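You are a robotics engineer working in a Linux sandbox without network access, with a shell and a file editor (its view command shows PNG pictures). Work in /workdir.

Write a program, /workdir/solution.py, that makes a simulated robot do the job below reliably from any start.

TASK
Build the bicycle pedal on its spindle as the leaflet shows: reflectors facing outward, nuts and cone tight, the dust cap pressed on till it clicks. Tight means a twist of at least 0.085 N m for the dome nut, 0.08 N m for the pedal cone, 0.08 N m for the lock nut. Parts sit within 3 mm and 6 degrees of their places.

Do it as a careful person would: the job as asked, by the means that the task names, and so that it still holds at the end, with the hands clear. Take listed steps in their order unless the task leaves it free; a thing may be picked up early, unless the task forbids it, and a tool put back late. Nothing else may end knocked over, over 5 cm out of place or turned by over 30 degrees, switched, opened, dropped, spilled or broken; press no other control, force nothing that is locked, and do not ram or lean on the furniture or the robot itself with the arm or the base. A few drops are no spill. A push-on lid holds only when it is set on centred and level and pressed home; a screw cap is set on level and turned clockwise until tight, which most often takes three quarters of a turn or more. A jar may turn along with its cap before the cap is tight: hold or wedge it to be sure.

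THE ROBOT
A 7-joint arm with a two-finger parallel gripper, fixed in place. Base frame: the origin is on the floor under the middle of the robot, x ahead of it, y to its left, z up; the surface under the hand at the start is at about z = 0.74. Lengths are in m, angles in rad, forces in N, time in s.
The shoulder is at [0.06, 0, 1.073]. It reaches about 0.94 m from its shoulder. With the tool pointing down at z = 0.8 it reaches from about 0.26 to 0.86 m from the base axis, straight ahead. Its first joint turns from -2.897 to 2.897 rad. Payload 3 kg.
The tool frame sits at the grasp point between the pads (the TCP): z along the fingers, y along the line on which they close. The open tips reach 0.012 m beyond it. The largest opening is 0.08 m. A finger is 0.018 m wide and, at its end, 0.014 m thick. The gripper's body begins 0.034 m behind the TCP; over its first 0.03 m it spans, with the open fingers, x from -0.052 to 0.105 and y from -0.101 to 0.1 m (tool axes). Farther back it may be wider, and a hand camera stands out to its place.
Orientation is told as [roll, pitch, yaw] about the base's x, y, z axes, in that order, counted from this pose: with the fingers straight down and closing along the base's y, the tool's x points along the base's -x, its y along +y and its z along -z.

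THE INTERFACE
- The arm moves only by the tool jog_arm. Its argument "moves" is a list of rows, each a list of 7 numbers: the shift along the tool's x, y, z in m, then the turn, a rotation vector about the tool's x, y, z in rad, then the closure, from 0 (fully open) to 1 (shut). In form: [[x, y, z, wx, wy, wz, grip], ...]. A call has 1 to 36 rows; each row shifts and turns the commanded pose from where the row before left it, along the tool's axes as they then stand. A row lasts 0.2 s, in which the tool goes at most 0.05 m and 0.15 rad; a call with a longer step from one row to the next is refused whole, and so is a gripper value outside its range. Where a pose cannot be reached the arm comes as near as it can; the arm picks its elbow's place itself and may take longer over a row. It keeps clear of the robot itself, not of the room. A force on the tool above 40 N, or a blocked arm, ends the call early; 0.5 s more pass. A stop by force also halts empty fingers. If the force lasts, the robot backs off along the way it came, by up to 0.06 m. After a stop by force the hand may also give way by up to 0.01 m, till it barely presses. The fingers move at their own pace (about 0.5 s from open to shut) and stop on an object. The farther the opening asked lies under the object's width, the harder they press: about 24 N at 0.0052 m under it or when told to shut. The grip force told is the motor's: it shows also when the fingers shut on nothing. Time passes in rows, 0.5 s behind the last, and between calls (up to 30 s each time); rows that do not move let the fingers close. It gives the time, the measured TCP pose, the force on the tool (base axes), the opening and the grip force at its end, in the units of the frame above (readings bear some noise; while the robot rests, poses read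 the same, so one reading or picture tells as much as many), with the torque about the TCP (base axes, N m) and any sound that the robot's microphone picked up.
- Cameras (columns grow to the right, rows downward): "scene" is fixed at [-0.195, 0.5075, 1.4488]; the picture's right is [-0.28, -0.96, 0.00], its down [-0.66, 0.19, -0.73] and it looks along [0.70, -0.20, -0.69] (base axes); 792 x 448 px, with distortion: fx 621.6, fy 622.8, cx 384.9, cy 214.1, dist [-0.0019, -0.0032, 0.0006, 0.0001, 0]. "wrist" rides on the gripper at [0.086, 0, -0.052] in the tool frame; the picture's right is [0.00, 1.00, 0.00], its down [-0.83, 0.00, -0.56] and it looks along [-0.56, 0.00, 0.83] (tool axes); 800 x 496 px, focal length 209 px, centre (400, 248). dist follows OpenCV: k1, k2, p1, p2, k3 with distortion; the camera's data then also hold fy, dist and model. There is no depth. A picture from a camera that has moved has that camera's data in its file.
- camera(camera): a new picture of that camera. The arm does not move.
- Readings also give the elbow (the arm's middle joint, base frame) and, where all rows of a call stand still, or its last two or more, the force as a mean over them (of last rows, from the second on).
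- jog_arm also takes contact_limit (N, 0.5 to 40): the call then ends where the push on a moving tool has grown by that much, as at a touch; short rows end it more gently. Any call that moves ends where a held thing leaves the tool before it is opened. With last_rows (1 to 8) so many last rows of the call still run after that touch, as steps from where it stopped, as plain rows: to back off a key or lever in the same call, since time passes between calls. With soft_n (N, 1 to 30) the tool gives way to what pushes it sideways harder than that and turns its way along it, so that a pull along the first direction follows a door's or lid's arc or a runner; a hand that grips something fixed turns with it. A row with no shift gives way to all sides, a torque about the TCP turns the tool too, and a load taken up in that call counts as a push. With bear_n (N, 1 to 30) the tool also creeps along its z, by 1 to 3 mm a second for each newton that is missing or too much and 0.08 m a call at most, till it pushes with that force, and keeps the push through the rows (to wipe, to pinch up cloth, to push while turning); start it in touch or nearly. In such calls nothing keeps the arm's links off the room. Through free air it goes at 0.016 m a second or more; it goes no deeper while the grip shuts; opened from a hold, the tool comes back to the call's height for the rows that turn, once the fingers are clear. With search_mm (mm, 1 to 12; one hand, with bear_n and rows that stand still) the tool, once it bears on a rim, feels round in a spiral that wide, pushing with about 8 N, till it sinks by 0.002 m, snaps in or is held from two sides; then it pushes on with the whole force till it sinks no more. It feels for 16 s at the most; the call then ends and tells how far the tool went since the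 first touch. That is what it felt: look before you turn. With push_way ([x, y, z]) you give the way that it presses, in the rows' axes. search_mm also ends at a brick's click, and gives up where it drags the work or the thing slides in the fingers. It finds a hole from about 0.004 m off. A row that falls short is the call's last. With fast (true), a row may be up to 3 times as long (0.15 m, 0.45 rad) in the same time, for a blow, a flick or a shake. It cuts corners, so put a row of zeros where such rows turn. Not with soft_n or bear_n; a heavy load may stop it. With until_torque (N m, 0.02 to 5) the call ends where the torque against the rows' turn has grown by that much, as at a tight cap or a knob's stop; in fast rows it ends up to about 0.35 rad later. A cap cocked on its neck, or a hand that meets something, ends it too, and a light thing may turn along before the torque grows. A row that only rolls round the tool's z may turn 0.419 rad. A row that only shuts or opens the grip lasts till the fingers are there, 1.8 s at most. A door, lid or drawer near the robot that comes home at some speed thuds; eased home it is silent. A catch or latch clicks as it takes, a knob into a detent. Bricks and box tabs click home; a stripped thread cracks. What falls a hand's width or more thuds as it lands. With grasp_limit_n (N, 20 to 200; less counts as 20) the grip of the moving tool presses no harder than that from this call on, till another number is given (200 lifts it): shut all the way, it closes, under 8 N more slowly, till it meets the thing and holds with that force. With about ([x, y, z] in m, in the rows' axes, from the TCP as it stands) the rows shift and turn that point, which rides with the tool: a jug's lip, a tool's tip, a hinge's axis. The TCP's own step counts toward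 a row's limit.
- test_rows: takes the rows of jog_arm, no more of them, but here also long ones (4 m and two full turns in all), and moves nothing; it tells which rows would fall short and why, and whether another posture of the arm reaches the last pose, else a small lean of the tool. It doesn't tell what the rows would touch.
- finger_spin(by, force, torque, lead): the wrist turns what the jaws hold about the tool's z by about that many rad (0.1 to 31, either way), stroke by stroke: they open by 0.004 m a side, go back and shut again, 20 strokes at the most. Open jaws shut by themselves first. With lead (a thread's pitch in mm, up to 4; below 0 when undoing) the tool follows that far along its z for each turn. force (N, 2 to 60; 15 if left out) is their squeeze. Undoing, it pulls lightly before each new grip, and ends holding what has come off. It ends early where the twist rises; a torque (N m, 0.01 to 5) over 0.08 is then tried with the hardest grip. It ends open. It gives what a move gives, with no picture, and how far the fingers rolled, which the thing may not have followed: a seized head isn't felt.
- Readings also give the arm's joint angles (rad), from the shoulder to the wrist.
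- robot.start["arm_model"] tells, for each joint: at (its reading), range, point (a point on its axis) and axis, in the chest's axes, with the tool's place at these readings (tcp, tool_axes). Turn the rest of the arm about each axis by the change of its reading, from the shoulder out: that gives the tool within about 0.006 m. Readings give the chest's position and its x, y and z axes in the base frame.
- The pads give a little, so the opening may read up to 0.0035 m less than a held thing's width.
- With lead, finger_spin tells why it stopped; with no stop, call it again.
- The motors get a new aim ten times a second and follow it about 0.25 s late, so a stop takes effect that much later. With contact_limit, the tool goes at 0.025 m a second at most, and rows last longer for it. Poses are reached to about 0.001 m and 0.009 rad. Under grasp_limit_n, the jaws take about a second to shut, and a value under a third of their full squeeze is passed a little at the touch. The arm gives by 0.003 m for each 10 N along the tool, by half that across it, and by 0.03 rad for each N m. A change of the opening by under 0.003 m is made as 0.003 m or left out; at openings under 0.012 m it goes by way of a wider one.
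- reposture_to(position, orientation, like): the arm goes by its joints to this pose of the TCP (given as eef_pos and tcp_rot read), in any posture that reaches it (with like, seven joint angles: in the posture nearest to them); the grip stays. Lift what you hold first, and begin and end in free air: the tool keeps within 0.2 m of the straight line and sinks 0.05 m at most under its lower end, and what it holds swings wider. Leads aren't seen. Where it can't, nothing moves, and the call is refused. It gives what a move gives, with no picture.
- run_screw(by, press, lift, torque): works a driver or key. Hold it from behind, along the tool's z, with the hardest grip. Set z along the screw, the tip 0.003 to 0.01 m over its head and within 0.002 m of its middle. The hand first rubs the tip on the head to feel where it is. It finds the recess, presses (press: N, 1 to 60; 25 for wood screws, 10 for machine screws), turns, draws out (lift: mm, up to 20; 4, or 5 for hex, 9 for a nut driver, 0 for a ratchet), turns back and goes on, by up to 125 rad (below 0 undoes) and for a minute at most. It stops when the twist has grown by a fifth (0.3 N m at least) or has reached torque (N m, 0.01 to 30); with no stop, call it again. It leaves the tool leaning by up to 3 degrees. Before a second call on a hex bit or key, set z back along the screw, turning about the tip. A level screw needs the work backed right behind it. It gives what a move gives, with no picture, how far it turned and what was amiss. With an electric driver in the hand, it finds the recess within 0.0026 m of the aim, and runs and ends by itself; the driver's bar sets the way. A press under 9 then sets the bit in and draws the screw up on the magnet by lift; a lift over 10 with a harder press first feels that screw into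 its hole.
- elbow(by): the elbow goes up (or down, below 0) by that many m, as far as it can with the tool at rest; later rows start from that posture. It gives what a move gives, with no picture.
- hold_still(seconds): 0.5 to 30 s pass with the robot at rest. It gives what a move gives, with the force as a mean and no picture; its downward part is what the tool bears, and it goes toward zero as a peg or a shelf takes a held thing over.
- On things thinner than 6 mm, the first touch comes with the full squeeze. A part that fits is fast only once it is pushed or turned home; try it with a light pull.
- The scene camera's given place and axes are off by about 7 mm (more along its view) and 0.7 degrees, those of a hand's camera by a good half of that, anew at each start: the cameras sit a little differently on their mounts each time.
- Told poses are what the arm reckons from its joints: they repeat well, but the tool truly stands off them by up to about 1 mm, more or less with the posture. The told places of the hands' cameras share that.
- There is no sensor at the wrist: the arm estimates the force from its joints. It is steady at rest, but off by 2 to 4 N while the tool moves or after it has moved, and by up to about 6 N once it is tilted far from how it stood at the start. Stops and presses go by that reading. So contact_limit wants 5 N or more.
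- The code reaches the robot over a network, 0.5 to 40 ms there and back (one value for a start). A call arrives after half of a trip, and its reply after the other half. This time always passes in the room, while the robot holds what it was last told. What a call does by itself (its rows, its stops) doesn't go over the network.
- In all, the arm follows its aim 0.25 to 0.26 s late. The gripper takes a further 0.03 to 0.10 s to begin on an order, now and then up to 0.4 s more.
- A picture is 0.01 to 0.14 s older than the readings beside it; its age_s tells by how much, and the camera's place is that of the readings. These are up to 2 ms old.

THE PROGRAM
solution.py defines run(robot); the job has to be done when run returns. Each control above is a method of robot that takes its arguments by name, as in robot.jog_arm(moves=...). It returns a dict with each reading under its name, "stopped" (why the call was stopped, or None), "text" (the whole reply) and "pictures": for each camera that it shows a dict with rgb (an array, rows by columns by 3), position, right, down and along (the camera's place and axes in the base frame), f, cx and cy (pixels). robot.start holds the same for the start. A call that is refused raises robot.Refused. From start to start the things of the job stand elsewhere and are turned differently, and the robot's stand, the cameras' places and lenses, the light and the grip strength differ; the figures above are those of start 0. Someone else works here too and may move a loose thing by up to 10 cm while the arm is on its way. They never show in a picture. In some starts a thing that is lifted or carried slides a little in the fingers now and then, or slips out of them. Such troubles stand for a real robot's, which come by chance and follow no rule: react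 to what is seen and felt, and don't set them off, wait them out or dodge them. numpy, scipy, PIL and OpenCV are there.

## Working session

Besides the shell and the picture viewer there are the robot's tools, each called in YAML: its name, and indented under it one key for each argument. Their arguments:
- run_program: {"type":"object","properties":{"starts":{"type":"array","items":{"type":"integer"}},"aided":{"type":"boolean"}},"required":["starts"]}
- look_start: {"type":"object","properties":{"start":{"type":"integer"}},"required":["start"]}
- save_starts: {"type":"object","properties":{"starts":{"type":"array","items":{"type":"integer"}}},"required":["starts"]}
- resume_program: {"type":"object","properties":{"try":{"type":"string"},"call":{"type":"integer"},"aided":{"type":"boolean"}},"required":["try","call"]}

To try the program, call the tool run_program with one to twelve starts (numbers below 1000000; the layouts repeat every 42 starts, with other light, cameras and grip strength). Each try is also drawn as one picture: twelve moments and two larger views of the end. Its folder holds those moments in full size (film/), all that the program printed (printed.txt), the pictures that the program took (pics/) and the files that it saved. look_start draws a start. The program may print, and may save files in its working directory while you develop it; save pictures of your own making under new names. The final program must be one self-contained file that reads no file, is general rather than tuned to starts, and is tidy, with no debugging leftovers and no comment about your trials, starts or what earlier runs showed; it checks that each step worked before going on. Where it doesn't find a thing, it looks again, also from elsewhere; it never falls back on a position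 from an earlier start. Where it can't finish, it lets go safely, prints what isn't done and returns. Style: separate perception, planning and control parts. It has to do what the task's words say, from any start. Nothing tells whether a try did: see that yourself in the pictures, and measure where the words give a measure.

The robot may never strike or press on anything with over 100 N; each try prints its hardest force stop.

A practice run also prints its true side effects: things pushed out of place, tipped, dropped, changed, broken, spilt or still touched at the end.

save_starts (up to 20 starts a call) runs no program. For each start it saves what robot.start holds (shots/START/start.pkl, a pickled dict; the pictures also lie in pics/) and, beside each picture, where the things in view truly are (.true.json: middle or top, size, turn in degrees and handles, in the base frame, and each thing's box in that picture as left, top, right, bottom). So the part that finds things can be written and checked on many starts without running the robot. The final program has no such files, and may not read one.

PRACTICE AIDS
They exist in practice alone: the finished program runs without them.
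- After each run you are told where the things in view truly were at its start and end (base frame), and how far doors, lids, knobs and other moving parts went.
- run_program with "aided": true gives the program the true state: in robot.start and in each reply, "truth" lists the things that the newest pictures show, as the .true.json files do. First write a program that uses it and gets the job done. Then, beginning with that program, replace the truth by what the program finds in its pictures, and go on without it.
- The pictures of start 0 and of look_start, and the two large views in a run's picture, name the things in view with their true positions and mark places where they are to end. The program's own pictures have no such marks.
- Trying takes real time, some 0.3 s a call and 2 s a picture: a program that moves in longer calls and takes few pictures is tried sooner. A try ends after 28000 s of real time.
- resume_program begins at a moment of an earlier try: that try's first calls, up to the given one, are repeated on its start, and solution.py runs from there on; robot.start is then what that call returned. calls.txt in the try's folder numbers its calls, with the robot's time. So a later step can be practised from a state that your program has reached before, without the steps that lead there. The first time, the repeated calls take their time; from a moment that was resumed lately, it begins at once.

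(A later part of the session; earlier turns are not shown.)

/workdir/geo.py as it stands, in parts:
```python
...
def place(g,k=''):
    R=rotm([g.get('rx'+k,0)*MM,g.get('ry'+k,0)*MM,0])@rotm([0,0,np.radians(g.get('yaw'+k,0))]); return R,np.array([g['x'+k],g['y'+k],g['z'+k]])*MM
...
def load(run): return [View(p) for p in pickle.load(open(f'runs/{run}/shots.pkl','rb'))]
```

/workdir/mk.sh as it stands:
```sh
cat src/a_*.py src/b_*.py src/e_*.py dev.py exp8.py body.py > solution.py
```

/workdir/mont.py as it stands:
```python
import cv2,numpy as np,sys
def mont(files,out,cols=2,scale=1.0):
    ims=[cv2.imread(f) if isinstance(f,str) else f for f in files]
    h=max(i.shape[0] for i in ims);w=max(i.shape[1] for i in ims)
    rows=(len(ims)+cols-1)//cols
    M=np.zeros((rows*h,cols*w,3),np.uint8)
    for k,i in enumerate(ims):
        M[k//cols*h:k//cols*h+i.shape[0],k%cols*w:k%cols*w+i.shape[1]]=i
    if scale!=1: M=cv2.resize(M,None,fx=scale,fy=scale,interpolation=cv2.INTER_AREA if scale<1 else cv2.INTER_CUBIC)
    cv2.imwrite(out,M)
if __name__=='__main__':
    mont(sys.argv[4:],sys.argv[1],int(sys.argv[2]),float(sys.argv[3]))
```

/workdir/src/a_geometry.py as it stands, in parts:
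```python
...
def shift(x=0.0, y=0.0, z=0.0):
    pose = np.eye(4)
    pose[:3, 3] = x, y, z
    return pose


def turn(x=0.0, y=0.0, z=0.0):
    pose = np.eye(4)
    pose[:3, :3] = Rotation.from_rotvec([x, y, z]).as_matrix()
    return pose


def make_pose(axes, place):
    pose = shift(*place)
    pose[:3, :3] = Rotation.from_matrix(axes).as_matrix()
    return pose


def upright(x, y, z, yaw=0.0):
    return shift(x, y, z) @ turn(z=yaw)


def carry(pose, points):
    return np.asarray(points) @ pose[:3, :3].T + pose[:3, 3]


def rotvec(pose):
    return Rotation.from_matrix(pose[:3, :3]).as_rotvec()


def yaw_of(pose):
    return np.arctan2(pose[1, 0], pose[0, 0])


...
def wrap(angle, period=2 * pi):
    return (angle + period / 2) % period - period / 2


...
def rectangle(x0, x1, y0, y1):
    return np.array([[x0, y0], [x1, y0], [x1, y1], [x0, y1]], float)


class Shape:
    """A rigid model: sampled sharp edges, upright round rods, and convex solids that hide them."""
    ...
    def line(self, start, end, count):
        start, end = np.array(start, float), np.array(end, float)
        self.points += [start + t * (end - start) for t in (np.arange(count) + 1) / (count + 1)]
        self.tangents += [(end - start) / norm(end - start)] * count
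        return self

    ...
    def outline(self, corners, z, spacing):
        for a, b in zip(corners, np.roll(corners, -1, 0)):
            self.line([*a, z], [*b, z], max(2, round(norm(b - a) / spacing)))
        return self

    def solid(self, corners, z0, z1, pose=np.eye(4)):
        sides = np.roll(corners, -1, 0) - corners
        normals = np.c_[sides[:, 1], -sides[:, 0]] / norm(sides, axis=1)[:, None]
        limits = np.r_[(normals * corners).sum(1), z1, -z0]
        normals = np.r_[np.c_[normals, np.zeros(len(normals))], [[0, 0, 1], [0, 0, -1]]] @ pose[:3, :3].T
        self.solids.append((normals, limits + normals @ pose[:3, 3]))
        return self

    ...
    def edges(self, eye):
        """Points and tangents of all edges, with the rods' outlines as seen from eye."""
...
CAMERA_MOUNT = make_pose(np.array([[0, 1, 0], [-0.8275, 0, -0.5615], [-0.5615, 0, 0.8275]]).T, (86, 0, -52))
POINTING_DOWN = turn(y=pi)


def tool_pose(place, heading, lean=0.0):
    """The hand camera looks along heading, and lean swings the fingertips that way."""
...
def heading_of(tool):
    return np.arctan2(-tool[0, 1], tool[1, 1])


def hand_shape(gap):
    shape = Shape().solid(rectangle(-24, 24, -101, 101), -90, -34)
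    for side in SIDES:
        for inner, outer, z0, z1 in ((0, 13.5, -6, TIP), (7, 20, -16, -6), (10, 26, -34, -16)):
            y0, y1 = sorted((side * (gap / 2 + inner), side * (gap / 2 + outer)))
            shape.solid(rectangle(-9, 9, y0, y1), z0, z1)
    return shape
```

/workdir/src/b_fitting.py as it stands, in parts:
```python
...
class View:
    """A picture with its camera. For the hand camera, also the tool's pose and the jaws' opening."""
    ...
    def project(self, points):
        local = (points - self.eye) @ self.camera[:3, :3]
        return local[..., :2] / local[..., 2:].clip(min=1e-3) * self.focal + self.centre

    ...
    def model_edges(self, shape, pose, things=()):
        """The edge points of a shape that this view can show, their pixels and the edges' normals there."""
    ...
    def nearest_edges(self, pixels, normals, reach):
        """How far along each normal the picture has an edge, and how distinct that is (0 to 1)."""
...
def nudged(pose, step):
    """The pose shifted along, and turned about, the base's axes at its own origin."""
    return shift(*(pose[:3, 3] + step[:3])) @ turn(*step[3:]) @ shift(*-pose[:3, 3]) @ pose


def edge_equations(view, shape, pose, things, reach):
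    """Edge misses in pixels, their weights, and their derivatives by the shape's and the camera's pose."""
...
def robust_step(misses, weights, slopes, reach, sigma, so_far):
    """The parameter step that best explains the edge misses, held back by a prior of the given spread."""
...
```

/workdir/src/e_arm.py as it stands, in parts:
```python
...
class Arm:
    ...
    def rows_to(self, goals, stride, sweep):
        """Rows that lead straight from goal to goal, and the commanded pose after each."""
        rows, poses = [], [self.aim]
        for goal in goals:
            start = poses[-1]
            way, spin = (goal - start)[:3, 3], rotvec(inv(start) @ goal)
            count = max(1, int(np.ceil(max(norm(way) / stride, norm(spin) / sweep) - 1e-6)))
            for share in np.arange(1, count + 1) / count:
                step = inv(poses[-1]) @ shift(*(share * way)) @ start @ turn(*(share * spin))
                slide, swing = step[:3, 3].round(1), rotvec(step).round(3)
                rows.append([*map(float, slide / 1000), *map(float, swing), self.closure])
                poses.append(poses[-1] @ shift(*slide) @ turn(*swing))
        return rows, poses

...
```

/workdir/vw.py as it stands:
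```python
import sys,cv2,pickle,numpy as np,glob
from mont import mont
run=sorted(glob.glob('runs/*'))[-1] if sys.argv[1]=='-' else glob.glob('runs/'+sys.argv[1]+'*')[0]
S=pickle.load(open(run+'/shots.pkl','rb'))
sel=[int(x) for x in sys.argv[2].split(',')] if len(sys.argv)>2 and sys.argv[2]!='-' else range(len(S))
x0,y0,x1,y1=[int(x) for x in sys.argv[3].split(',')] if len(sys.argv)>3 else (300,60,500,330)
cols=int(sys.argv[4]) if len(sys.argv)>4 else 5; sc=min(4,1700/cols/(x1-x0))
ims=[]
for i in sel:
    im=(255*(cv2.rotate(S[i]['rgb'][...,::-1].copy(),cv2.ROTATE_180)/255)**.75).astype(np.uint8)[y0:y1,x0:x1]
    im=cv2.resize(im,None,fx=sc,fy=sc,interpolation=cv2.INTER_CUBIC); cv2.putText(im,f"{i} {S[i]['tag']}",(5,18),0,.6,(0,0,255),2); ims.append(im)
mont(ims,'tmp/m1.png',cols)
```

```bash
cd /workdir; python3 - <<'EOF'
s=open('src/e_arm.py').read()
old=s[s.index("            way, spin = (goal - start)"):s.index("                slide, swing =")]
new='''            way, swivel = (goal - start)[:3, 3], swivel_between(start, goal)
            spin = rotvec(inv(start) @ turn(z=-swivel) @ goal)
            count = max(1, int(np.ceil(max(norm(way) / stride, (abs(swivel) + norm(spin)) / sweep) - 1e-6)))
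            for share in np.arange(1, count + 1) / count:
                step = inv(poses[-1]) @ nudged(start, share * np.r_[way, 0, 0, swivel]) @ turn(*(share * spin))
'''
s=s.replace(old,new)
open('src/e_arm.py','w').write(s)
s=open('src/a_geometry.py').read()
s=s.replace('''def hand_shape(gap):''','''def bearing_of(place):
    return np.arctan2(place[1] - SHOULDER[1], place[0] - SHOULDER[0])


def twist_of(tool):
    """The heading counted from the arm's own direction, within the wrist's range."""
    return wrap(heading_of(tool) - bearing_of(tool[:3, 3]) - TWIST_MIDDLE) + TWIST_MIDDLE


def swivel_between(start, goal):
    """The turn about the vertical from one tool pose to another, the way round that the wrist can go."""
    return twist_of(goal) - twist_of(start) + wrap(bearing_of(goal[:3, 3]) - bearing_of(start[:3, 3]))


def hand_shape(gap):''').replace('''POINTING_DOWN = turn(y=pi)
''','''POINTING_DOWN = turn(y=pi)
SHOULDER = np.array([60.0, 0.0, 1073.0])
TWIST_MIDDLE, TWIST_SPAN = pi / 4, 2.86
''')
open('src/a_geometry.py','w').write(s)
EOF
sh mk.sh
```

```text
(no output)
```

resume_program:
  try: "012_start8"
  call: 116

```text
start 8: the program ran to its end; ended at 220 s after 68 calls; force stops 2, the hardest at 45 N; side effects: pedal nut1 is still touched; picture: runs/014_start8/film.png
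truly, at the start (base frame, m): pedal ball race middle [0.473, 0.367, 0.762], turned -53.0 degrees; pedal ball race middle [0.519, 0.41, 0.762], turned -53.0 degrees; pedal frame middle [0.216, 0.366, 0.782], turned 83.0 degrees; rubber tread middle [0.078, 0.571, 0.774], turned -62.0 degrees; pedal reflector middle [0.448, 0.506, 0.779], turned 127.0 degrees; rubber tread middle [0.289, 0.572, 0.774], turned -135.0 degrees; pedal reflector middle [0.477, 0.466, 0.779], turned -53.0 degrees; end plate middle [0.416, 0.439, 0.764], turned -53.0 degrees; dome nut middle [0.154, 0.66, 0.747], turned 131.0 degrees; dome nut middle [0.46, 0.289, 0.747], turned 20.0 degrees; pedal cone middle [0.313, 0.287, 0.745], turned -141.0 degrees; lock nut middle [0.374, 0.361, 0.744], turned 143.0 degrees; dust cap middle [0.175, 0.601, 0.757], turned -64.0 degrees; pedal parts board middle [0.458, 0.433, 0.753], turned -53.0 degrees; pedal leaflet middle [0.531, 0.661, 0.873], turned -40.0 degrees
truly, at the end (base frame, m): pedal ball race middle [0.52, 0.41, 0.762], turned -53.0 degrees; pedal frame middle [0.289, 0.5, 0.822], turned 136.0 degrees; rubber tread middle [0.23, 0.6, 0.753], turned -157.0 degrees; pedal reflector middle [0.263, 0.526, 0.813], turned 137.0 degrees; rubber tread middle [0.311, 0.479, 0.817], turned -45.0 degrees; pedal reflector middle [0.478, 0.467, 0.78], turned -53.0 degrees; end plate middle [0.289, 0.5, 0.851], turned -44.0 degrees; dome nut middle [0.154, 0.66, 0.747], turned 131.0 degrees; dome nut middle [0.309, 0.481, 0.867], turned 88.0 degrees; pedal cone middle [0.313, 0.287, 0.745], turned -141.0 degrees; lock nut middle [0.374, 0.361, 0.744], turned 143.0 degrees; dust cap middle [0.175, 0.601, 0.757], turned -64.0 degrees; pedal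 parts board middle [0.459, 0.433, 0.753], turned -53.0 degrees; pedal leaflet middle [0.534, 0.666, 0.873], turned -41.0 degrees; snap ring middle [0.05, 0.795, 0.762], turned -45.0 degrees
refl (447.47 506.14 749.47 yaw 127.0 tilt 0.1 -0.2) agree 0.59 off [-0.93 -0.52 -6.11]
refl shut t157 [447.6 506.2 802.8] [-0.004, 0.005, -0.937] F[-0.3, -1.1, -0.1] M[0.21, 0.06, 0.06] g15.4/29 {'stops so far': '1, the hardest at 45 N'}
 held change [-0.32 -0.59  0.  ] [0.7 0.6 0.1] agree 0.78
refl hover err [-0.64 -0.18  5.47]
refl in t166 [259.4 527.5 857.9] [0.01, 0.012, -0.745] F[-0.6, -0.3, -1.6] M[0.03, 0.07, 0.01] g15.4/29 {'stops so far': '1, the hardest at 45 N'}
depth 50.4798283612962
frame in stand (0.54 -0.00 38.61 yaw 0.7 tilt 0.2 0.3) 0.7091596297374146
plate (415.89 439.88 761.27 yaw -53.0 tilt -0.1 -0.1) agree 0.84 off [-2.6  -4.24  2.47]
plate shut t188 [417.4 443.1 771.4] [0.04, 0.0, -0.92] F[-4.2, 0.4, 14.5] M[0.27, -1.07, -0.03] g30.0/29 {'stops so far': '1, the hardest at 45 N'}
 held change [-0.28  0.37 -0.01] [ 0.5 -0.3 -0.1] agree 0.85
plate hover err [0.02 0.01 5.22]
plate on t196 [287.2 502.3 857.1] [0.017, 0.01, -0.751] F[1.3, 0.4, 0.4] M[-0.07, 0.18, 0.1] g30.2/29 {'stops so far': '1, the hardest at 45 N'}
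plate in stand (1.47 0.88 109.30 yaw 0.3 tilt -2.8 -0.4) 0.4837917674614353
frame in stand (0.47 -0.04 38.69 yaw 1.6 tilt 0.2 0.1) 0.6507737486159687
dome (459.22 289.63 739.97 yaw 0.0 tilt 0.0 -0.0) agree 0.64 off [ 1.59  2.49 -1.47]
dome shut t212 [461.6 291.6 751.8] [0.002, 0.0, 1.757] F[0.1, -0.1, -1.4] M[0.06, 0.03, 0.1] g13.0/29 {'stops so far': '2, the hardest at 45 N'}
 held change [-0.47 -0.04 -0.  ] [ 0.1  0.1 -0. ] agree 0.64
dome hover err [ 0.36 -0.43 -0.24]
dome on t220 [307.1 481.5 871.6] [0.002, -0.007, 2.889] F[-1.4, 0.1, -2.7] M[0.17, 0.04, 0.11] g12.7/29 {'stops so far': '2, the hardest at 45 N', 'stopped in row 6': "touch"}
foot (28.83 0.66 119.67 yaw 109.6 tilt 0.3 0.2)
```

```bash
cd /workdir; python3 vw.py - - 250,20,550,330 6; head -50 runs/014_start8/log.txt | cut -c1-330
```

```text
1 camera wrist shot 0
2 jog_arm {'moves': 1} t146 [293.3 531.1 894.1] [-0.042, -0.012, 2.984] F[3.4, 23.8, -6.1] M[0.46, -0.3, 0.02] g25.9/0 
3 camera wrist shot 1
4 jog_arm {'moves': 1} t147 [293.3 531.1 894.1] [-0.042, -0.012, 2.984] F[3.6, 23.9, -6.0] M[0.45, -0.28, 0.02] g25.9/0 
5 jog_arm {'moves': 1} t148 [292.4 528.8 901.4] [-0.043, -0.014, 2.981] F[-1.2, 0.6, 0.9] M[0.17, 0.02, 0.03] g25.2/0 {'stops so far': '1, the hardest at 45 N', 'stopped in row 1': 'the force on the tool passed its limit at 45 N (the readings are from after the stop); the commanded pose is now the measured one'}
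6 jog_arm {'moves': 33} t155 [463.1 486.4 828.5] [-0.004, 0.005, -0.937] F[-0.9, 0.9, -1.1] M[-0.09, -0.06, 0.01] g30.0/0 {'stops so far': '1, the hardest at 45 N'}
7 camera wrist shot 2
8 jog_arm {'moves': 5} t156 [447.6 506.2 802.6] [-0.004, 0.005, -0.937] F[-2.5, -1.4, -0.9] M[0.26, -0.21, 0.1] g30.0/0 {'stops so far': '1, the hardest at 45 N'}
9 camera wrist shot 3
10 jog_arm {'moves': 1, 'grasp_limit_n': 200} t157 [447.6 506.2 802.8] [-0.004, 0.005, -0.937] F[-0.3, -1.1, -0.1] M[0.21, 0.06, 0.06] g15.4/29 {'stops so far': '1, the hardest at 45 N'}
11 jog_arm {'moves': 3} t158 [448.2 506.5 827.8] [-0.004, 0.005, -0.936] F[-1.0, -0.7, -1.4] M[0.08, -0.08, -0.11] g15.4/29 {'stops so far': '1, the hardest at 45 N'}
12 camera wrist shot 4
13 jog_arm {'moves': 4} t160 [447.7 505.5 953.9] [-0.005, 0.005, -0.937] F[-2.7, 0.0, -1.9] M[0.18, -0.22, -0.04] g15.4/29 {'stops so far': '1, the hardest at 45 N'}
14 jog_arm {'moves': 8} t162 [260.6 527.7 900. ] [0.012, 0.012, -0.745] F[-1.2, 0.5, -2.0] M[-0.03, -0.03, 0.02] g15.4/29 {'stops so far': '1, the hardest at 45 N'}
15 camera wrist shot 5
16 jog_arm {'moves': 1} t163 [259.3 527.9 904.6] [0.01, 0.01, -0.745] F[-2.3, 0.1, -1.3] M[0.07, -0.17, -0.01] g15.4/29 {'stops so far': '1, the hardest at 45 N'}
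17 camera wrist shot 6
18 jog_arm {'moves': 16, 'contact_limit': 5} t166 [259.4 527.5 857.9] [0.01, 0.012, -0.745] F[-0.6, -0.3, -1.6] M[0.03, 0.07, 0.01] g15.4/29 {'stops so far': '1, the hardest at 45 N'}
19 camera wrist shot 7
20 jog_arm {'moves': 1} t167 [259.4 527.5 857.8] [0.01, 0.012, -0.745] F[-0.8, -0.4, -1.5] M[0.03, 0.05, 0.02] g30.5/0 {'stops so far': '1, the hardest at 45 N'}
21 jog_arm {'moves': 2} t168 [260.2 526.7 898.9] [0.01, 0.01, -0.745] F[-0.9, 0.4, -1.1] M[0.02, 0.11, -0.14] g30.5/0 {'stops so far': '1, the hardest at 45 N'}
22 jog_arm {'moves': 4} t170 [295.3 493.6 884.4] [0.003, 0.004, -0.777] F[-1.4, -0.8, -1.5] M[0.09, -0.08, 0.04] g30.5/0 {'stops so far': '1, the hardest at 45 N'}
23 camera wrist shot 8
24 jog_arm {'moves': 1} t170 [295.3 493.6 898.8] [0.003, 0.004, -0.777] F[-1.0, 1.0, -1.4] M[-0.05, -0.07, -0.03] g30.5/0 {'stops so far': '1, the hardest at 45 N'}
25 jog_arm {'moves': 14} t174 [294.9 508.2 883.7] [0.002, 0.0, 0.794] F[-2.3, 1.7, -0.8] M[-0.08, -0.23, 0.12] g30.5/0 {'stops so far': '1, the hardest at 45 N'}
26 camera wrist shot 9
27 jog_arm {'moves': 1} t174 [295.1 508.1 898.8] [0.002, 0.0, 0.793] F[-1.3, -0.5, -2.3] M[0.18, 0.0, -0.08] g30.5/0 {'stops so far': '1, the hardest at 45 N'}
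28 jog_arm {'moves': 14} t178 [281.1 508.1 883.9] [0.0, 0.002, 2.361] F[-1.1, 1.3, -2.3] M[-0.08, 0.01, 0.23] g30.5/0 {'stops so far': '1, the hardest at 45 N'}
29 camera wrist shot 10
30 jog_arm {'moves': 1} t179 [281.1 508.1 883.9] [0.0, 0.002, 2.361] F[-1.0, 1.6, -2.3] M[-0.1, 0.03, 0.23] g44.4/0 {'stops so far': '1, the hardest at 45 N'}
31 jog_arm {'moves': 1} t179 [281.4 507.7 913.9] [0.0, 0.002, 2.361] F[-1.2, 1.2, -0.2] M[-0.08, -0.05, 0.01] g44.4/0 {'stops so far': '1, the hardest at 45 N'}
32 jog_arm {'moves': 29} t186 [432.2 421.4 789.8] [-0.004, 0.004, -0.92] F[-2.2, 0.2, -0.8] M[0.04, -0.1, -0.15] g44.4/0 {'stops so far': '1, the hardest at 45 N'}
33 camera wrist shot 11
34 jog_arm {'moves': 5} t187 [417.8 443.4 771.8] [0.037, 0.0, -0.92] F[-4.6, -1.1, 16.3] M[0.44, -1.12, 0.02] g44.4/0 {'stops so far': '1, the hardest at 45 N'}
35 camera wrist shot 12
36 jog_arm {'moves': 1, 'grasp_limit_n': 200} t188 [417.4 443.1 771.4] [0.04, 0.0, -0.92] F[-4.2, 0.4, 14.5] M[0.27, -1.07, -0.03] g30.0/29 {'stops so far': '1, the hardest at 45 N'}
37 jog_arm {'moves': 3} t189 [416.3 440.4 788.7] [0.0, 0.003, -0.92] F[-1.1, 0.9, -0.8] M[0.04, -0.07, -0.06] g30.0/29 {'stops so far': '1, the hardest at 45 N'}
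38 camera wrist shot 13
39 jog_arm {'moves': 4} t191 [416.1 440.3 919.1] [0.0, 0.002, -0.92] F[-1.0, 1.7, -0.2] M[-0.09, -0.02, 0.0] g30.0/29 {'stops so far': '1, the hardest at 45 N'}
40 jog_arm {'moves': 6} t192 [286.4 501.9 892. ] [0.019, 0.012, -0.751] F[-1.7, 1.7, -1.9] M[-0.06, -0.07, -0.07] g30.0/29 {'stops so far': '1, the hardest at 45 N'}
41 camera wrist shot 14
42 jog_arm {'moves': 2} t193 [286.6 501.9 876.3] [0.017, 0.012, -0.751] F[-0.8, 0.4, 0.1] M[0.04, 0.05, 0.01] g30.0/29 {'stops so far': '1, the hardest at 45 N'}
43 camera wrist shot 15
44 jog_arm {'moves': 11, 'contact_limit': 6} t196 [287.2 502.3 857.1] [0.017, 0.01, -0.751] F[1.3, 0.4, 0.4] M[-0.07, 0.18, 0.1] g30.2/29 {'stops so far': '1, the hardest at 45 N'}
45 camera wrist shot 16
46 jog_arm {'moves': 1} t197 [287.2 502.2 855.9] [0.017, 0.01, -0.752] F[0.6, 0.8, -1.1] M[-0.02, 0.18, 0.14] g44.2/0 {'stops so far': '1, the hardest at 45 N'}
47 jog_arm {'moves': 2} t198 [287.  502.  899.3] [0.017, 0.01, -0.752] F[-0.6, 1.7, -0.4] M[-0.13, 0.03, -0.03] g44.2/0 {'stops so far': '1, the hardest at 45 N'}
48 jog_arm {'moves': 14} t201 [295.1 508.6 884. ] [0.006, 0.0, 0.794] F[-0.3, 0.6, -0.2] M[-0.05, 0.01, 0.07] g44.2/0 {'stops so far': '1, the hardest at 45 N'}
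49 camera wrist shot 17
50 jog_arm {'moves': 1} t202 [294.8 508.3 899.4] [0.006, 0.0, 0.794] F[-0.8, -1.4, -1.0] M[0.23, -0.02, -0.1] g44.2/0 {'stops so far': '1, the hardest at 45 N'}
```

View /workdir/runs/014_start8/film.png

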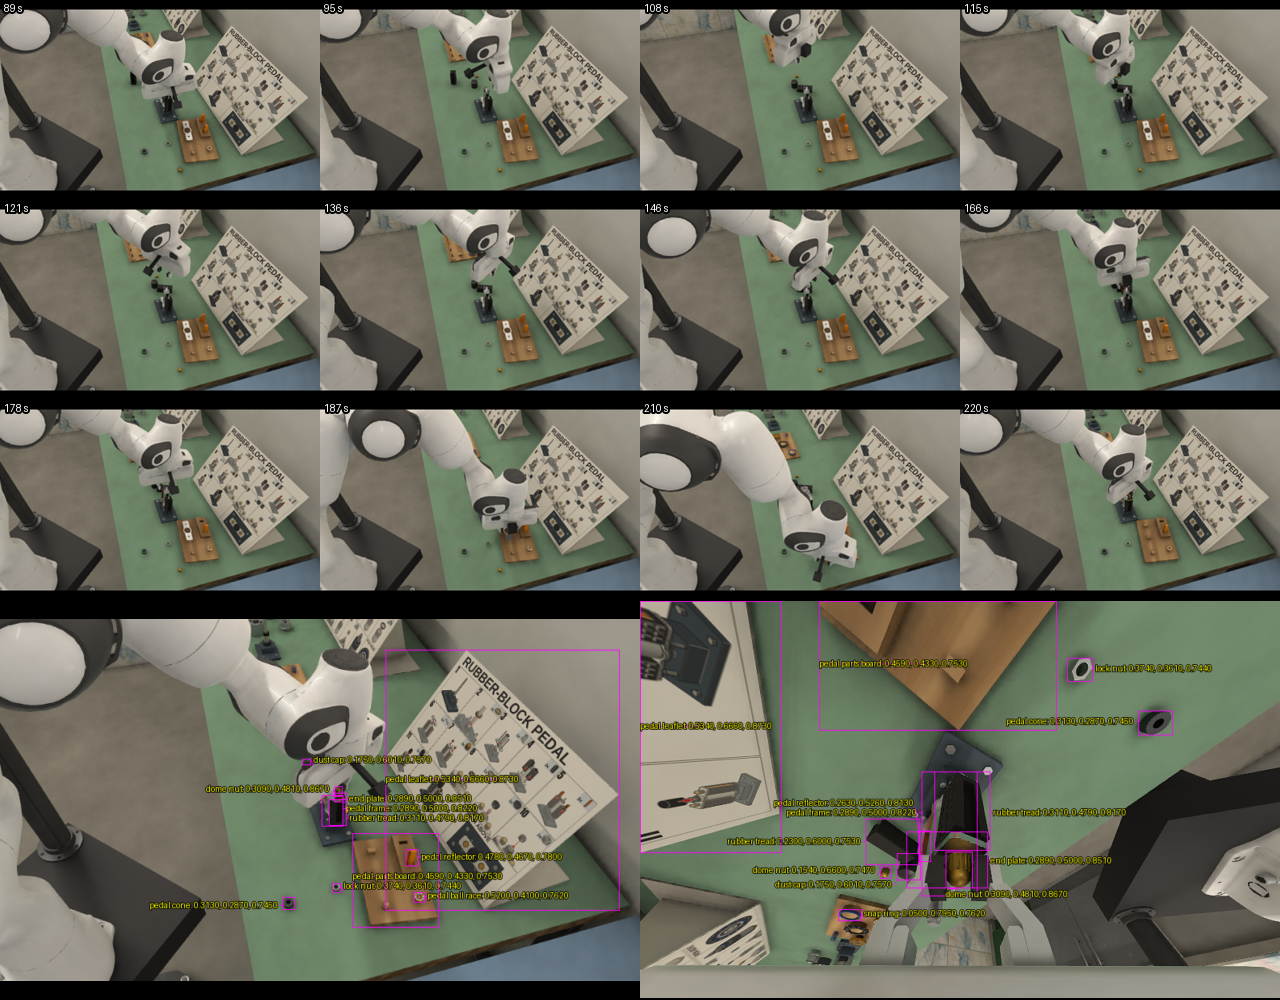

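View /workdir/tmp/m1.png

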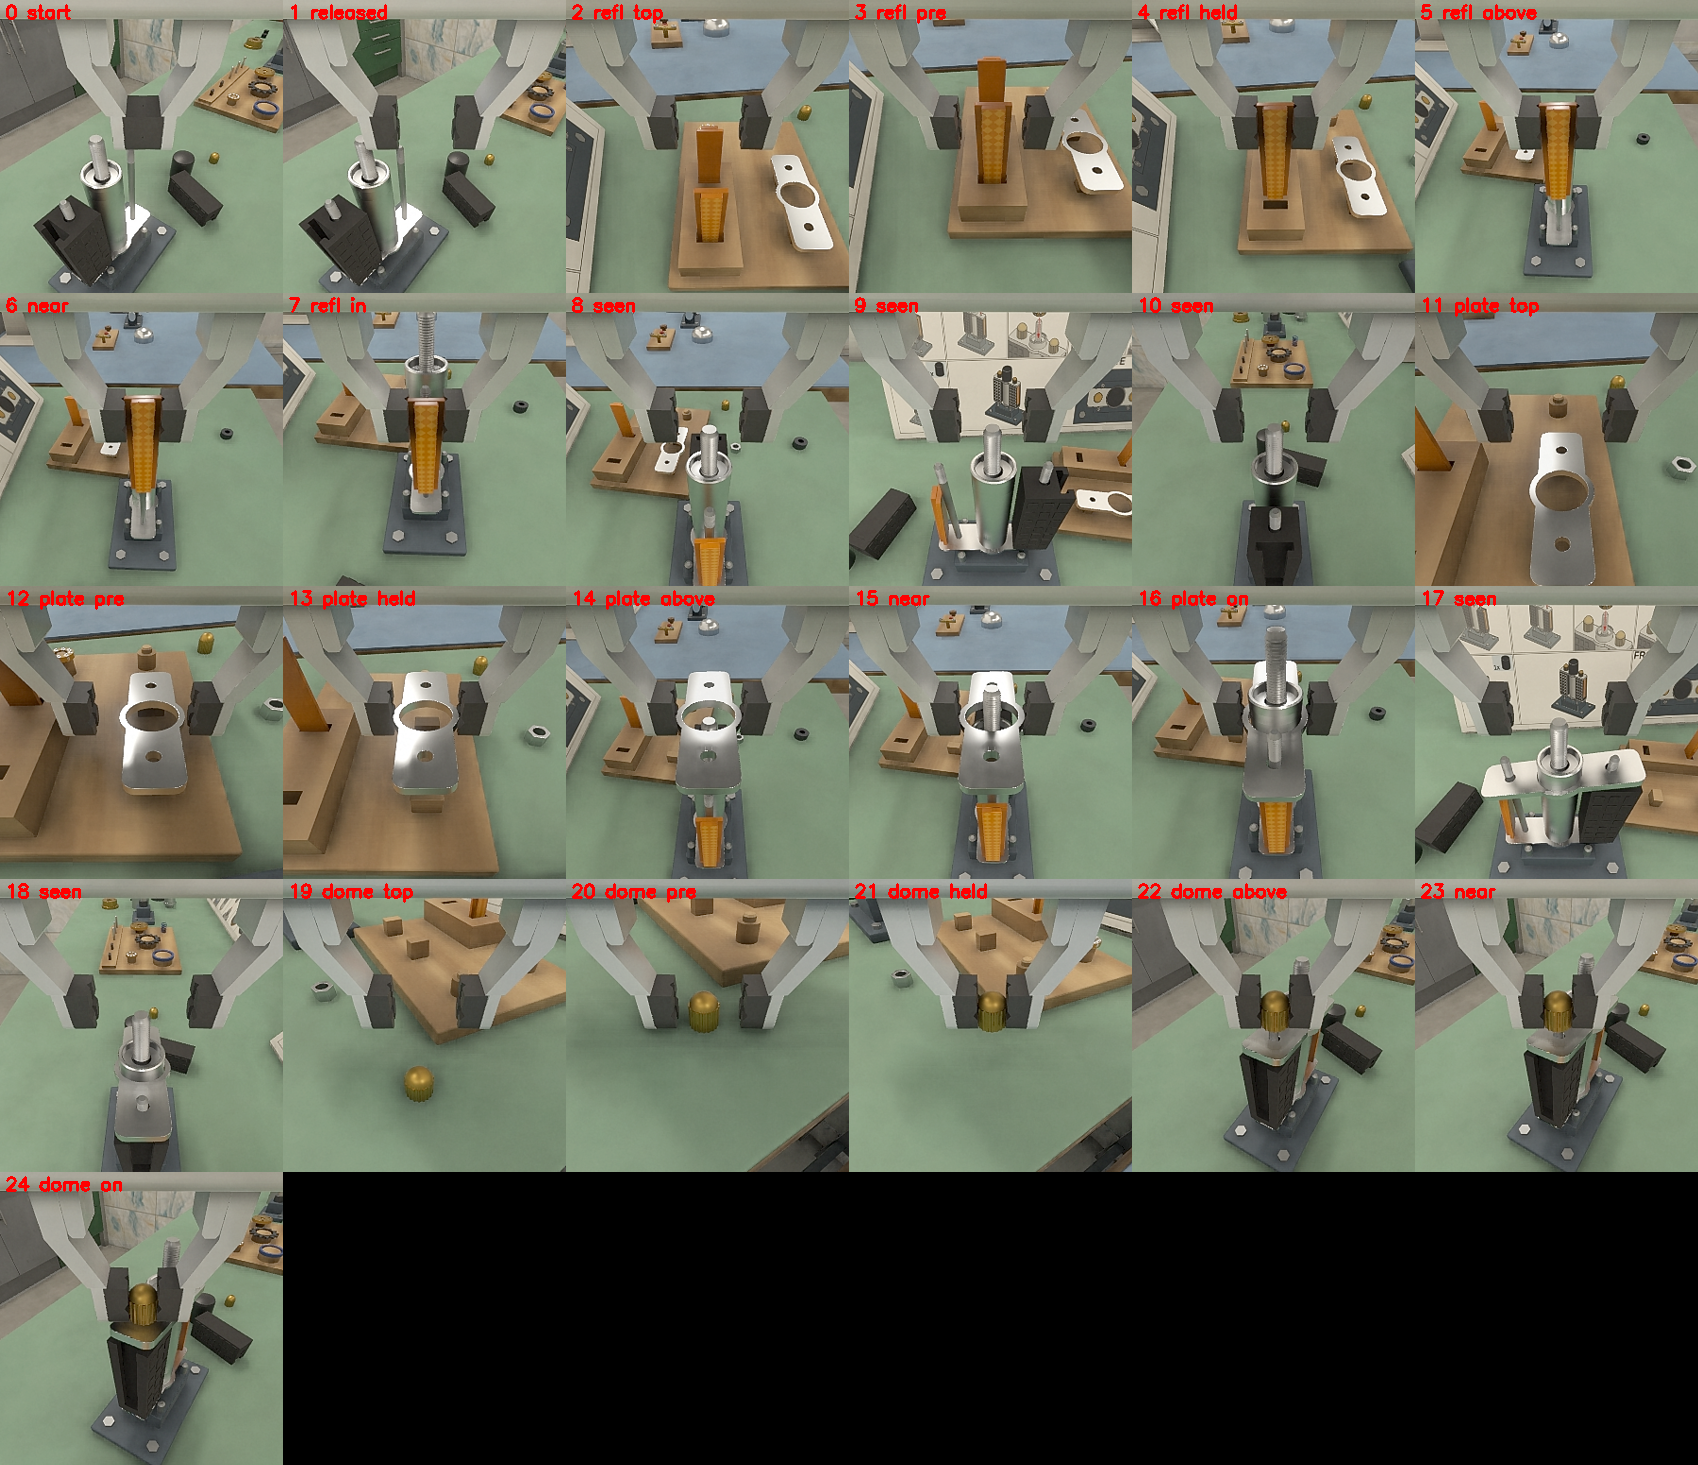

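```bash
cd /workdir
cat > tmp/truth.py <<'EOF'
import json,numpy as np,glob
def things(s):
    out={}
    for cam in ('scene','wrist'):
        for t in json.load(open(f'/workdir/shots/{s}/pics/000_{cam}.true.json'))['things']:
            out[(t['name'],tuple(t['centre']))]=t
    return list(out.values())
EOF
cat > tmp/reach.py <<'EOF'
import sys; sys.path.insert(0,'tmp')
from truth import *
G={'pedal ball race':770,'pedal frame':820,'rubber tread':810,'pedal reflector':809,'end plate':770,'dome nut':753,'pedal cone':753,'lock nut':753,'dust cap':770}
def need(r,z,m=6):
    for b in range(0,61):
        B=np.radians(b); w=np.array([r-207*np.sin(B)-88*np.cos(B), z+207*np.cos(B)-88*np.sin(B)-1073])
        if np.linalg.norm(w)<719.4-m: return b
    return 99
for s in range(42):
    T=things(s); o=[]; n=0
    for t in T:
        if t['name'] in G:
            n+=1
            x,y=1000*np.array(t['centre'][:2]); r=np.hypot(x-60,y); b=need(r,G[t['name']])
            if b>0: o.append('%s %d:%d°'%(t['name'].split()[-1],r,b))
    rs=[np.hypot(1000*t['centre'][0]-60,1000*t['centre'][1]) for t in T if t['name'] in G]
    print(s,n,'rmin %d'%min(rs),', '.join(o))
EOF
python3 tmp/reach.py
```

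```text
0 13 rmin 390 nut 793:1°
1 13 rmin 407 
2 13 rmin 651 tread 817:6°, nut 868:30°, nut 878:38°
3 13 rmin 428 
4 13 rmin 534 
5 13 rmin 455 
6 13 rmin 530 
7 13 rmin 510 cap 828:11°
8 13 rmin 382 
9 13 rmin 430 
10 13 rmin 502 tread 871:26°
11 13 rmin 531 nut 819:9°, nut 843:18°
12 13 rmin 409 
13 13 rmin 579 cap 814:7°
14 13 rmin 488 
15 13 rmin 502 
16 13 rmin 451 tread 870:25°, nut 810:6°
17 13 rmin 447 
18 13 rmin 440 tread 845:15°
19 13 rmin 512 frame 810:4°, cap 808:5°
20 13 rmin 454 
21 13 rmin 516 race 804:3°, reflector 801:1°, reflector 800:1°
22 13 rmin 520 tread 887:34°, nut 832:14°
23 13 rmin 428 
24 13 rmin 374 
25 13 rmin 439 
26 13 rmin 434 
27 13 rmin 580 frame 806:2°, tread 862:22°, cone 879:40°
28 13 rmin 551 race 808:5°, tread 820:7°, nut 820:9°, cone 827:12°
29 13 rmin 508 tread 808:3°
30 13 rmin 500 cap 800:2°
31 13 rmin 405 
32 13 rmin 358 
33 13 rmin 413 nut 822:10°
34 13 rmin 425 
35 13 rmin 399 tread 865:23°
36 13 rmin 324 
37 13 rmin 575 nut 880:41°, nut 843:18°
38 13 rmin 449 
39 13 rmin 505 tread 817:6°, tread 874:27°
40 13 rmin 453 
41 13 rmin 574 tread 840:13°
```

```bash
cd /workdir; cat > tmp/lib.py <<'EOF'
import sys,pickle,glob
sys.path.insert(0,'/workdir'); sys.path.insert(0,'/workdir/tmp')
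for f in sorted(glob.glob('/workdir/src/*.py')): exec(open(f).read())
from mont import mont
from truth import things
D=np.radians
def start(s): return pickle.load(open(f'/workdir/shots/{s}/start.pkl','rb'))
def tool_of(r): return make_pose(Rotation.from_euler("xyz", r["tcp_rot"]).as_matrix() @ POINTING_DOWN[:3, :3], 1000*np.array(r['eef_pos']))
def ps(T): return '(%.2f %.2f %.2f yaw %.1f tilt %.1f %.1f)'%(*T[:3,3],np.degrees(yaw_of(T)),np.degrees(T[0,2]),np.degrees(T[1,2]))
EOF
cat > tmp/hand.py <<'EOF'
exec(open('/workdir/tmp/lib.py').read())
c=[]
for s in range(44):
    r=start(s); T=tool_of(r); v=View(r['pictures']['scene']); p=v.project(carry(T,[[0,0,-70]]))[0]; e=carry(inv(T),v.eye)
    if 110<p[0]<680 and 70<p[1]<380: c.append((s,np.degrees(np.arctan2(e[1],e[0])).round(),np.degrees(np.arctan2(-e[2],np.hypot(*e[:2]))).round(),norm(e).round(),p.round()))
for k in c: print(k)
ims=[]
for s,*_ ,p in c[:12]:
    r=start(s); T=tool_of(r); v=View(r['pictures']['scene']); im=cv2.resize(r['pictures']['scene']['rgb'][...,::-1],None,fx=1.6,fy=1.6,interpolation=cv2.INTER_CUBIC)
    def L(a,b,col): q=(v.project(carry(T,[a,b]))+.5)*1.6; cv2.line(im,tuple(q[0].astype(int)),tuple(q[1].astype(int)),col,1)
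    for (x0,x1,y0,y1,z0,z1,col) in((-30,30,-101,101,-100,-34,(0,0,255)),(75,105,-22,22,-85,-40,(255,0,0))):
        R=rectangle(x0,x1,y0,y1)
        for a,b in zip(R,np.roll(R,1,0)):
            L([*a,z0],[*b,z0],col);L([*a,z1],[*b,z1],col);L([*a,z0],[*a,z1],col)
    im=cv2.copyMakeBorder(im,300,300,300,300,0); x,y=(p*1.6+300).astype(int); im=im[y-190:y+170,x-200:x+200].copy(); cv2.putText(im,str(s),(5,20),0,.7,(0,255,255),2); ims.append(im)
mont(ims,'tmp/m1.png',4)
EOF
python3 tmp/hand.py
```

```text
(0, np.float64(6.0), np.float64(38.0), np.float64(538.0), array([294.,  93.]))
(1, np.float64(-117.0), np.float64(41.0), np.float64(660.0), array([147., 154.]))
(6, np.float64(139.0), np.float64(58.0), np.float64(806.0), array([619., 166.]))
(7, np.float64(-104.0), np.float64(46.0), np.float64(767.0), array([233.,  94.]))
(15, np.float64(143.0), np.float64(50.0), np.float64(647.0), array([642., 247.]))
(19, np.float64(40.0), np.float64(37.0), np.float64(726.0), array([496., 109.]))
(41, np.float64(-140.0), np.float64(46.0), np.float64(735.0), array([110., 122.]))
(43, np.float64(-103.0), np.float64(31.0), np.float64(956.0), array([283., 150.]))
```

View /workdir/tmp/m1.png

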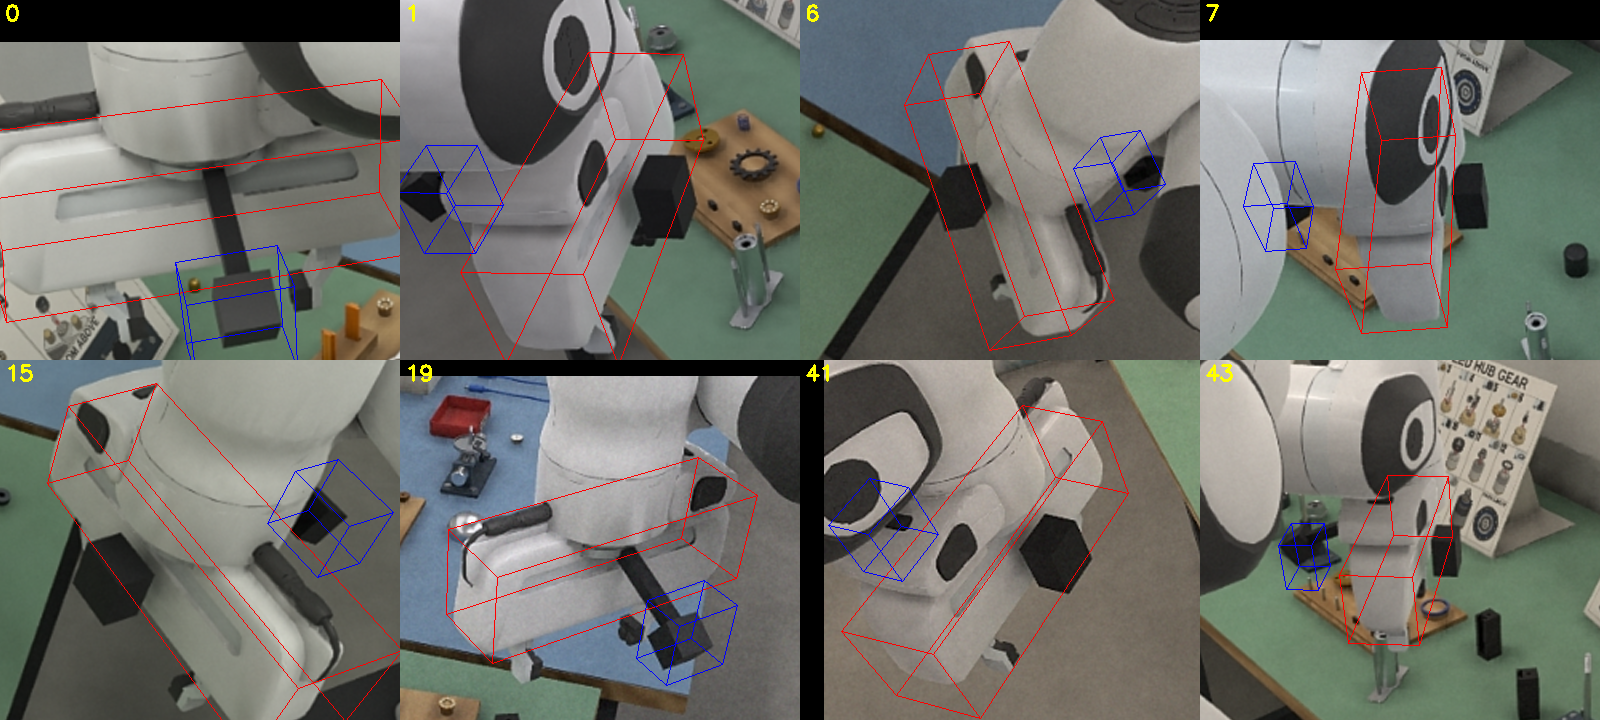

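```bash
cd /workdir; sed -i 's/for (x0,x1,y0,y1,z0,z1,col) in(.*/for (x0,x1,y0,y1,z0,z1,col) in((-52,-28,-21,21,-95,-53,(0,0,255)),(80,105,-14,14,-74,-42,(255,0,0))):/; s/^for k in c: print(k)//' tmp/hand.py; python3 tmp/hand.py; python3 -c "
import cv2;im=cv2.imread('tmp/m1.png');cv2.imwrite('tmp/m1.png',im[:,400:])"
```

```text
(no output)
```

View /workdir/tmp/m1.png

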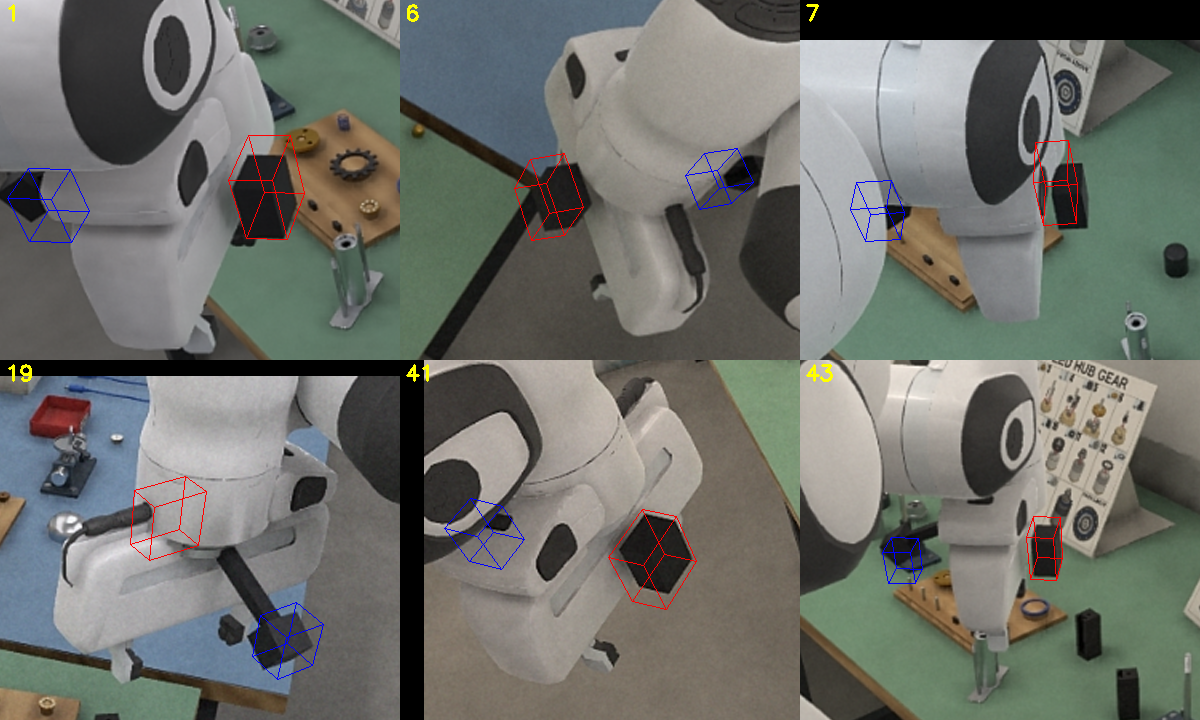

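```bash
cd /workdir; cat >> tmp/lib.py <<'EOF'
MOUNT8=CAMERA_MOUNT@shift(.71,-.55,4.26)@turn(0,-.00113,-.0017)
def shots(run): return pickle.load(open(glob.glob('/workdir/runs/'+run+'*')[0]+'/shots.pkl','rb'))
def view(p,mount=MOUNT8): return View(p,mount,1000*p['read']['finger_gap'])
def overlay(v,items,sc=3,pad=25,box=None,label='',rot=True,occl=()):
    im=cv2.resize((255*(v.image[...,::-1]/255)**.75).astype(np.uint8),None,fx=sc,fy=sc,interpolation=cv2.INTER_CUBIC); allp=[]
    for sh,P in items:
        _,px,_=v.model_edges(sh,P,occl); allp.append(px)
        for q in (px+.5)*sc: cv2.circle(im,(int(q[0]),int(q[1])),1,(0,0,255),-1)
    allp=np.concatenate(allp)
    if box is None:
        if len(allp)==0: return np.zeros((20,20,3),np.uint8)
        box=np.r_[allp.min(0)-pad,allp.max(0)+pad].clip(0).astype(int)
    x0,y0,x1,y1=np.array(box)*sc; im=im[y0:y1,x0:x1]
    im=cv2.rotate(im,cv2.ROTATE_180) if rot else im.copy(); cv2.putText(im,label,(4,16),0,.55,(0,255,255),2); return im
EOF
cat > tmp/tray.py <<'EOF'
exec(open('/workdir/tmp/lib.py').read())
from scipy.optimize import minimize
S=shots('013')+shots('012')
V=[view(p) for p in S if p['tag'] in('refl top','refl held','plate top','plate pre')]
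S2=shots('014'); V2=[view(S2[i]) for i in (19,21)]
P=upright(416.2,440.5,740,D(-53.2))
def tray(p):
    s=Shape(); b=rectangle(*p[:4]); s.outline(b,p[4],6).outline(b,0,6).solid(b,0,p[4]); k=rectangle(*p[5:9]); s.outline(k,p[9],4).solid(k,10,p[9]); return s
p=np.array([-62,122,-32,92,10,-54,34,47,82,26.])
def cost(p,reach):
    sh=tray(p); out=[]
    for v in V:
        m,w,_=edge_equations(v,sh,P,(),reach); out.append((m,w))
    return out
for reach in (10,8,6,4,3,2,2):
    sh=tray(p); A=[];B=[];W=[]
    for v in V:
        loc,_=sh.edges(np.zeros(3)+999); pts,px,n=v.model_edges(sh,P); 
        idx=[np.argmin(norm(carry(P,loc)-q,axis=1)) for q in pts]
        m,w=v.nearest_edges(px,n,reach); J=[]
        for i in range(len(p)):
            q=p.copy(); q[i]+=1e-3; l2,_=tray(q).edges(np.zeros(3)+999)
            J.append(((v.project(carry(P,l2[idx]))-px)*n).sum(1)/1e-3 if len(l2)==len(loc) else 0*m)
        A.append(np.array(J).T);B.append(m);W.append(w)
    p=p+robust_step(np.concatenate(B),np.concatenate(W),np.concatenate(A),reach,np.full(len(p),10.),0*p); print(p.round(1))
mont([overlay(v,[(tray(p),P)],2,10) for v in (V[0],V[2],V[4],V2[0])],'tmp/m1.png',2)
EOF
python3 tmp/tray.py; python3 - <<'EOF'
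import sys; sys.path.insert(0,'/workdir/tmp')
from truth import *
import collections
z=collections.Counter(); names=collections.Counter()
for s in range(44):
    for t in things(s):
        names[(t['name'],tuple(t['size']),tuple(t['foot_top_z']))]+=1
for k,v in sorted(names.items()): print(k,v)
EOF
```

```text
[-61.5 121.9 -32.   91.    9.1 -55.4  35.4  45.7  83.2  26.9]
[-61.6 121.9 -32.1  91.    9.2 -55.4  35.5  45.7  83.2  27. ]
[-61.7 121.9 -32.1  91.    9.3 -55.5  35.5  45.7  83.1  27.1]
[-61.8 121.8 -32.   91.    9.4 -55.5  35.6  45.7  83.1  27.3]
[-61.9 121.8 -32.   91.    9.5 -55.6  35.7  45.7  83.   27.5]
[-61.9 121.8 -32.   91.    9.5 -55.7  35.9  45.8  82.9  27.9]
[-61.9 121.8 -32.   91.    9.5 -55.8  36.   45.8  82.9  28.1]
('bell dome', (0.058, 0.058, 0.028), (0.74, 0.769)) 3
('bell parts board', (0.14, 0.06, 0.02), (0.74, 0.76)) 1
('bell striker', (0.044, 0.016, 0.018), (0.75, 0.768)) 2
('dome nut', (0.014, 0.014, 0.015), (0.74, 0.755)) 88
('dust cap', (0.03, 0.03, 0.035), (0.74, 0.775)) 44
('end plate', (0.088, 0.031, 0.004), (0.762, 0.766)) 44
('hub ball race', (0.024, 0.024, 0.005), (0.76, 0.765)) 4
('lock nut', (0.016, 0.014, 0.008), (0.74, 0.748)) 44
('pawl', (0.012, 0.005, 0.014), (0.75, 0.764)) 5
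('pedal ball race', (0.019, 0.019, 0.005), (0.76, 0.765)) 88
('pedal cone', (0.02, 0.02, 0.01), (0.74, 0.75)) 44
('pedal frame', (0.088, 0.031, 0.084), (0.74, 0.824)) 44
('pedal leaflet', (0.42, 0.193, 0.265), (0.74, 1.005)) 1
('pedal parts board', (0.184, 0.124, 0.026), (0.74, 0.766)) 18
('pedal reflector', (0.006, 0.016, 0.059), (0.75, 0.809)) 88
('rubber tread', (0.027, 0.024, 0.068), (0.74, 0.808)) 88
('snap ring', (0.044, 0.044, 0.005), (0.76, 0.765)) 4
('sprocket', (0.057, 0.058, 0.005), (0.76, 0.765)) 1
```

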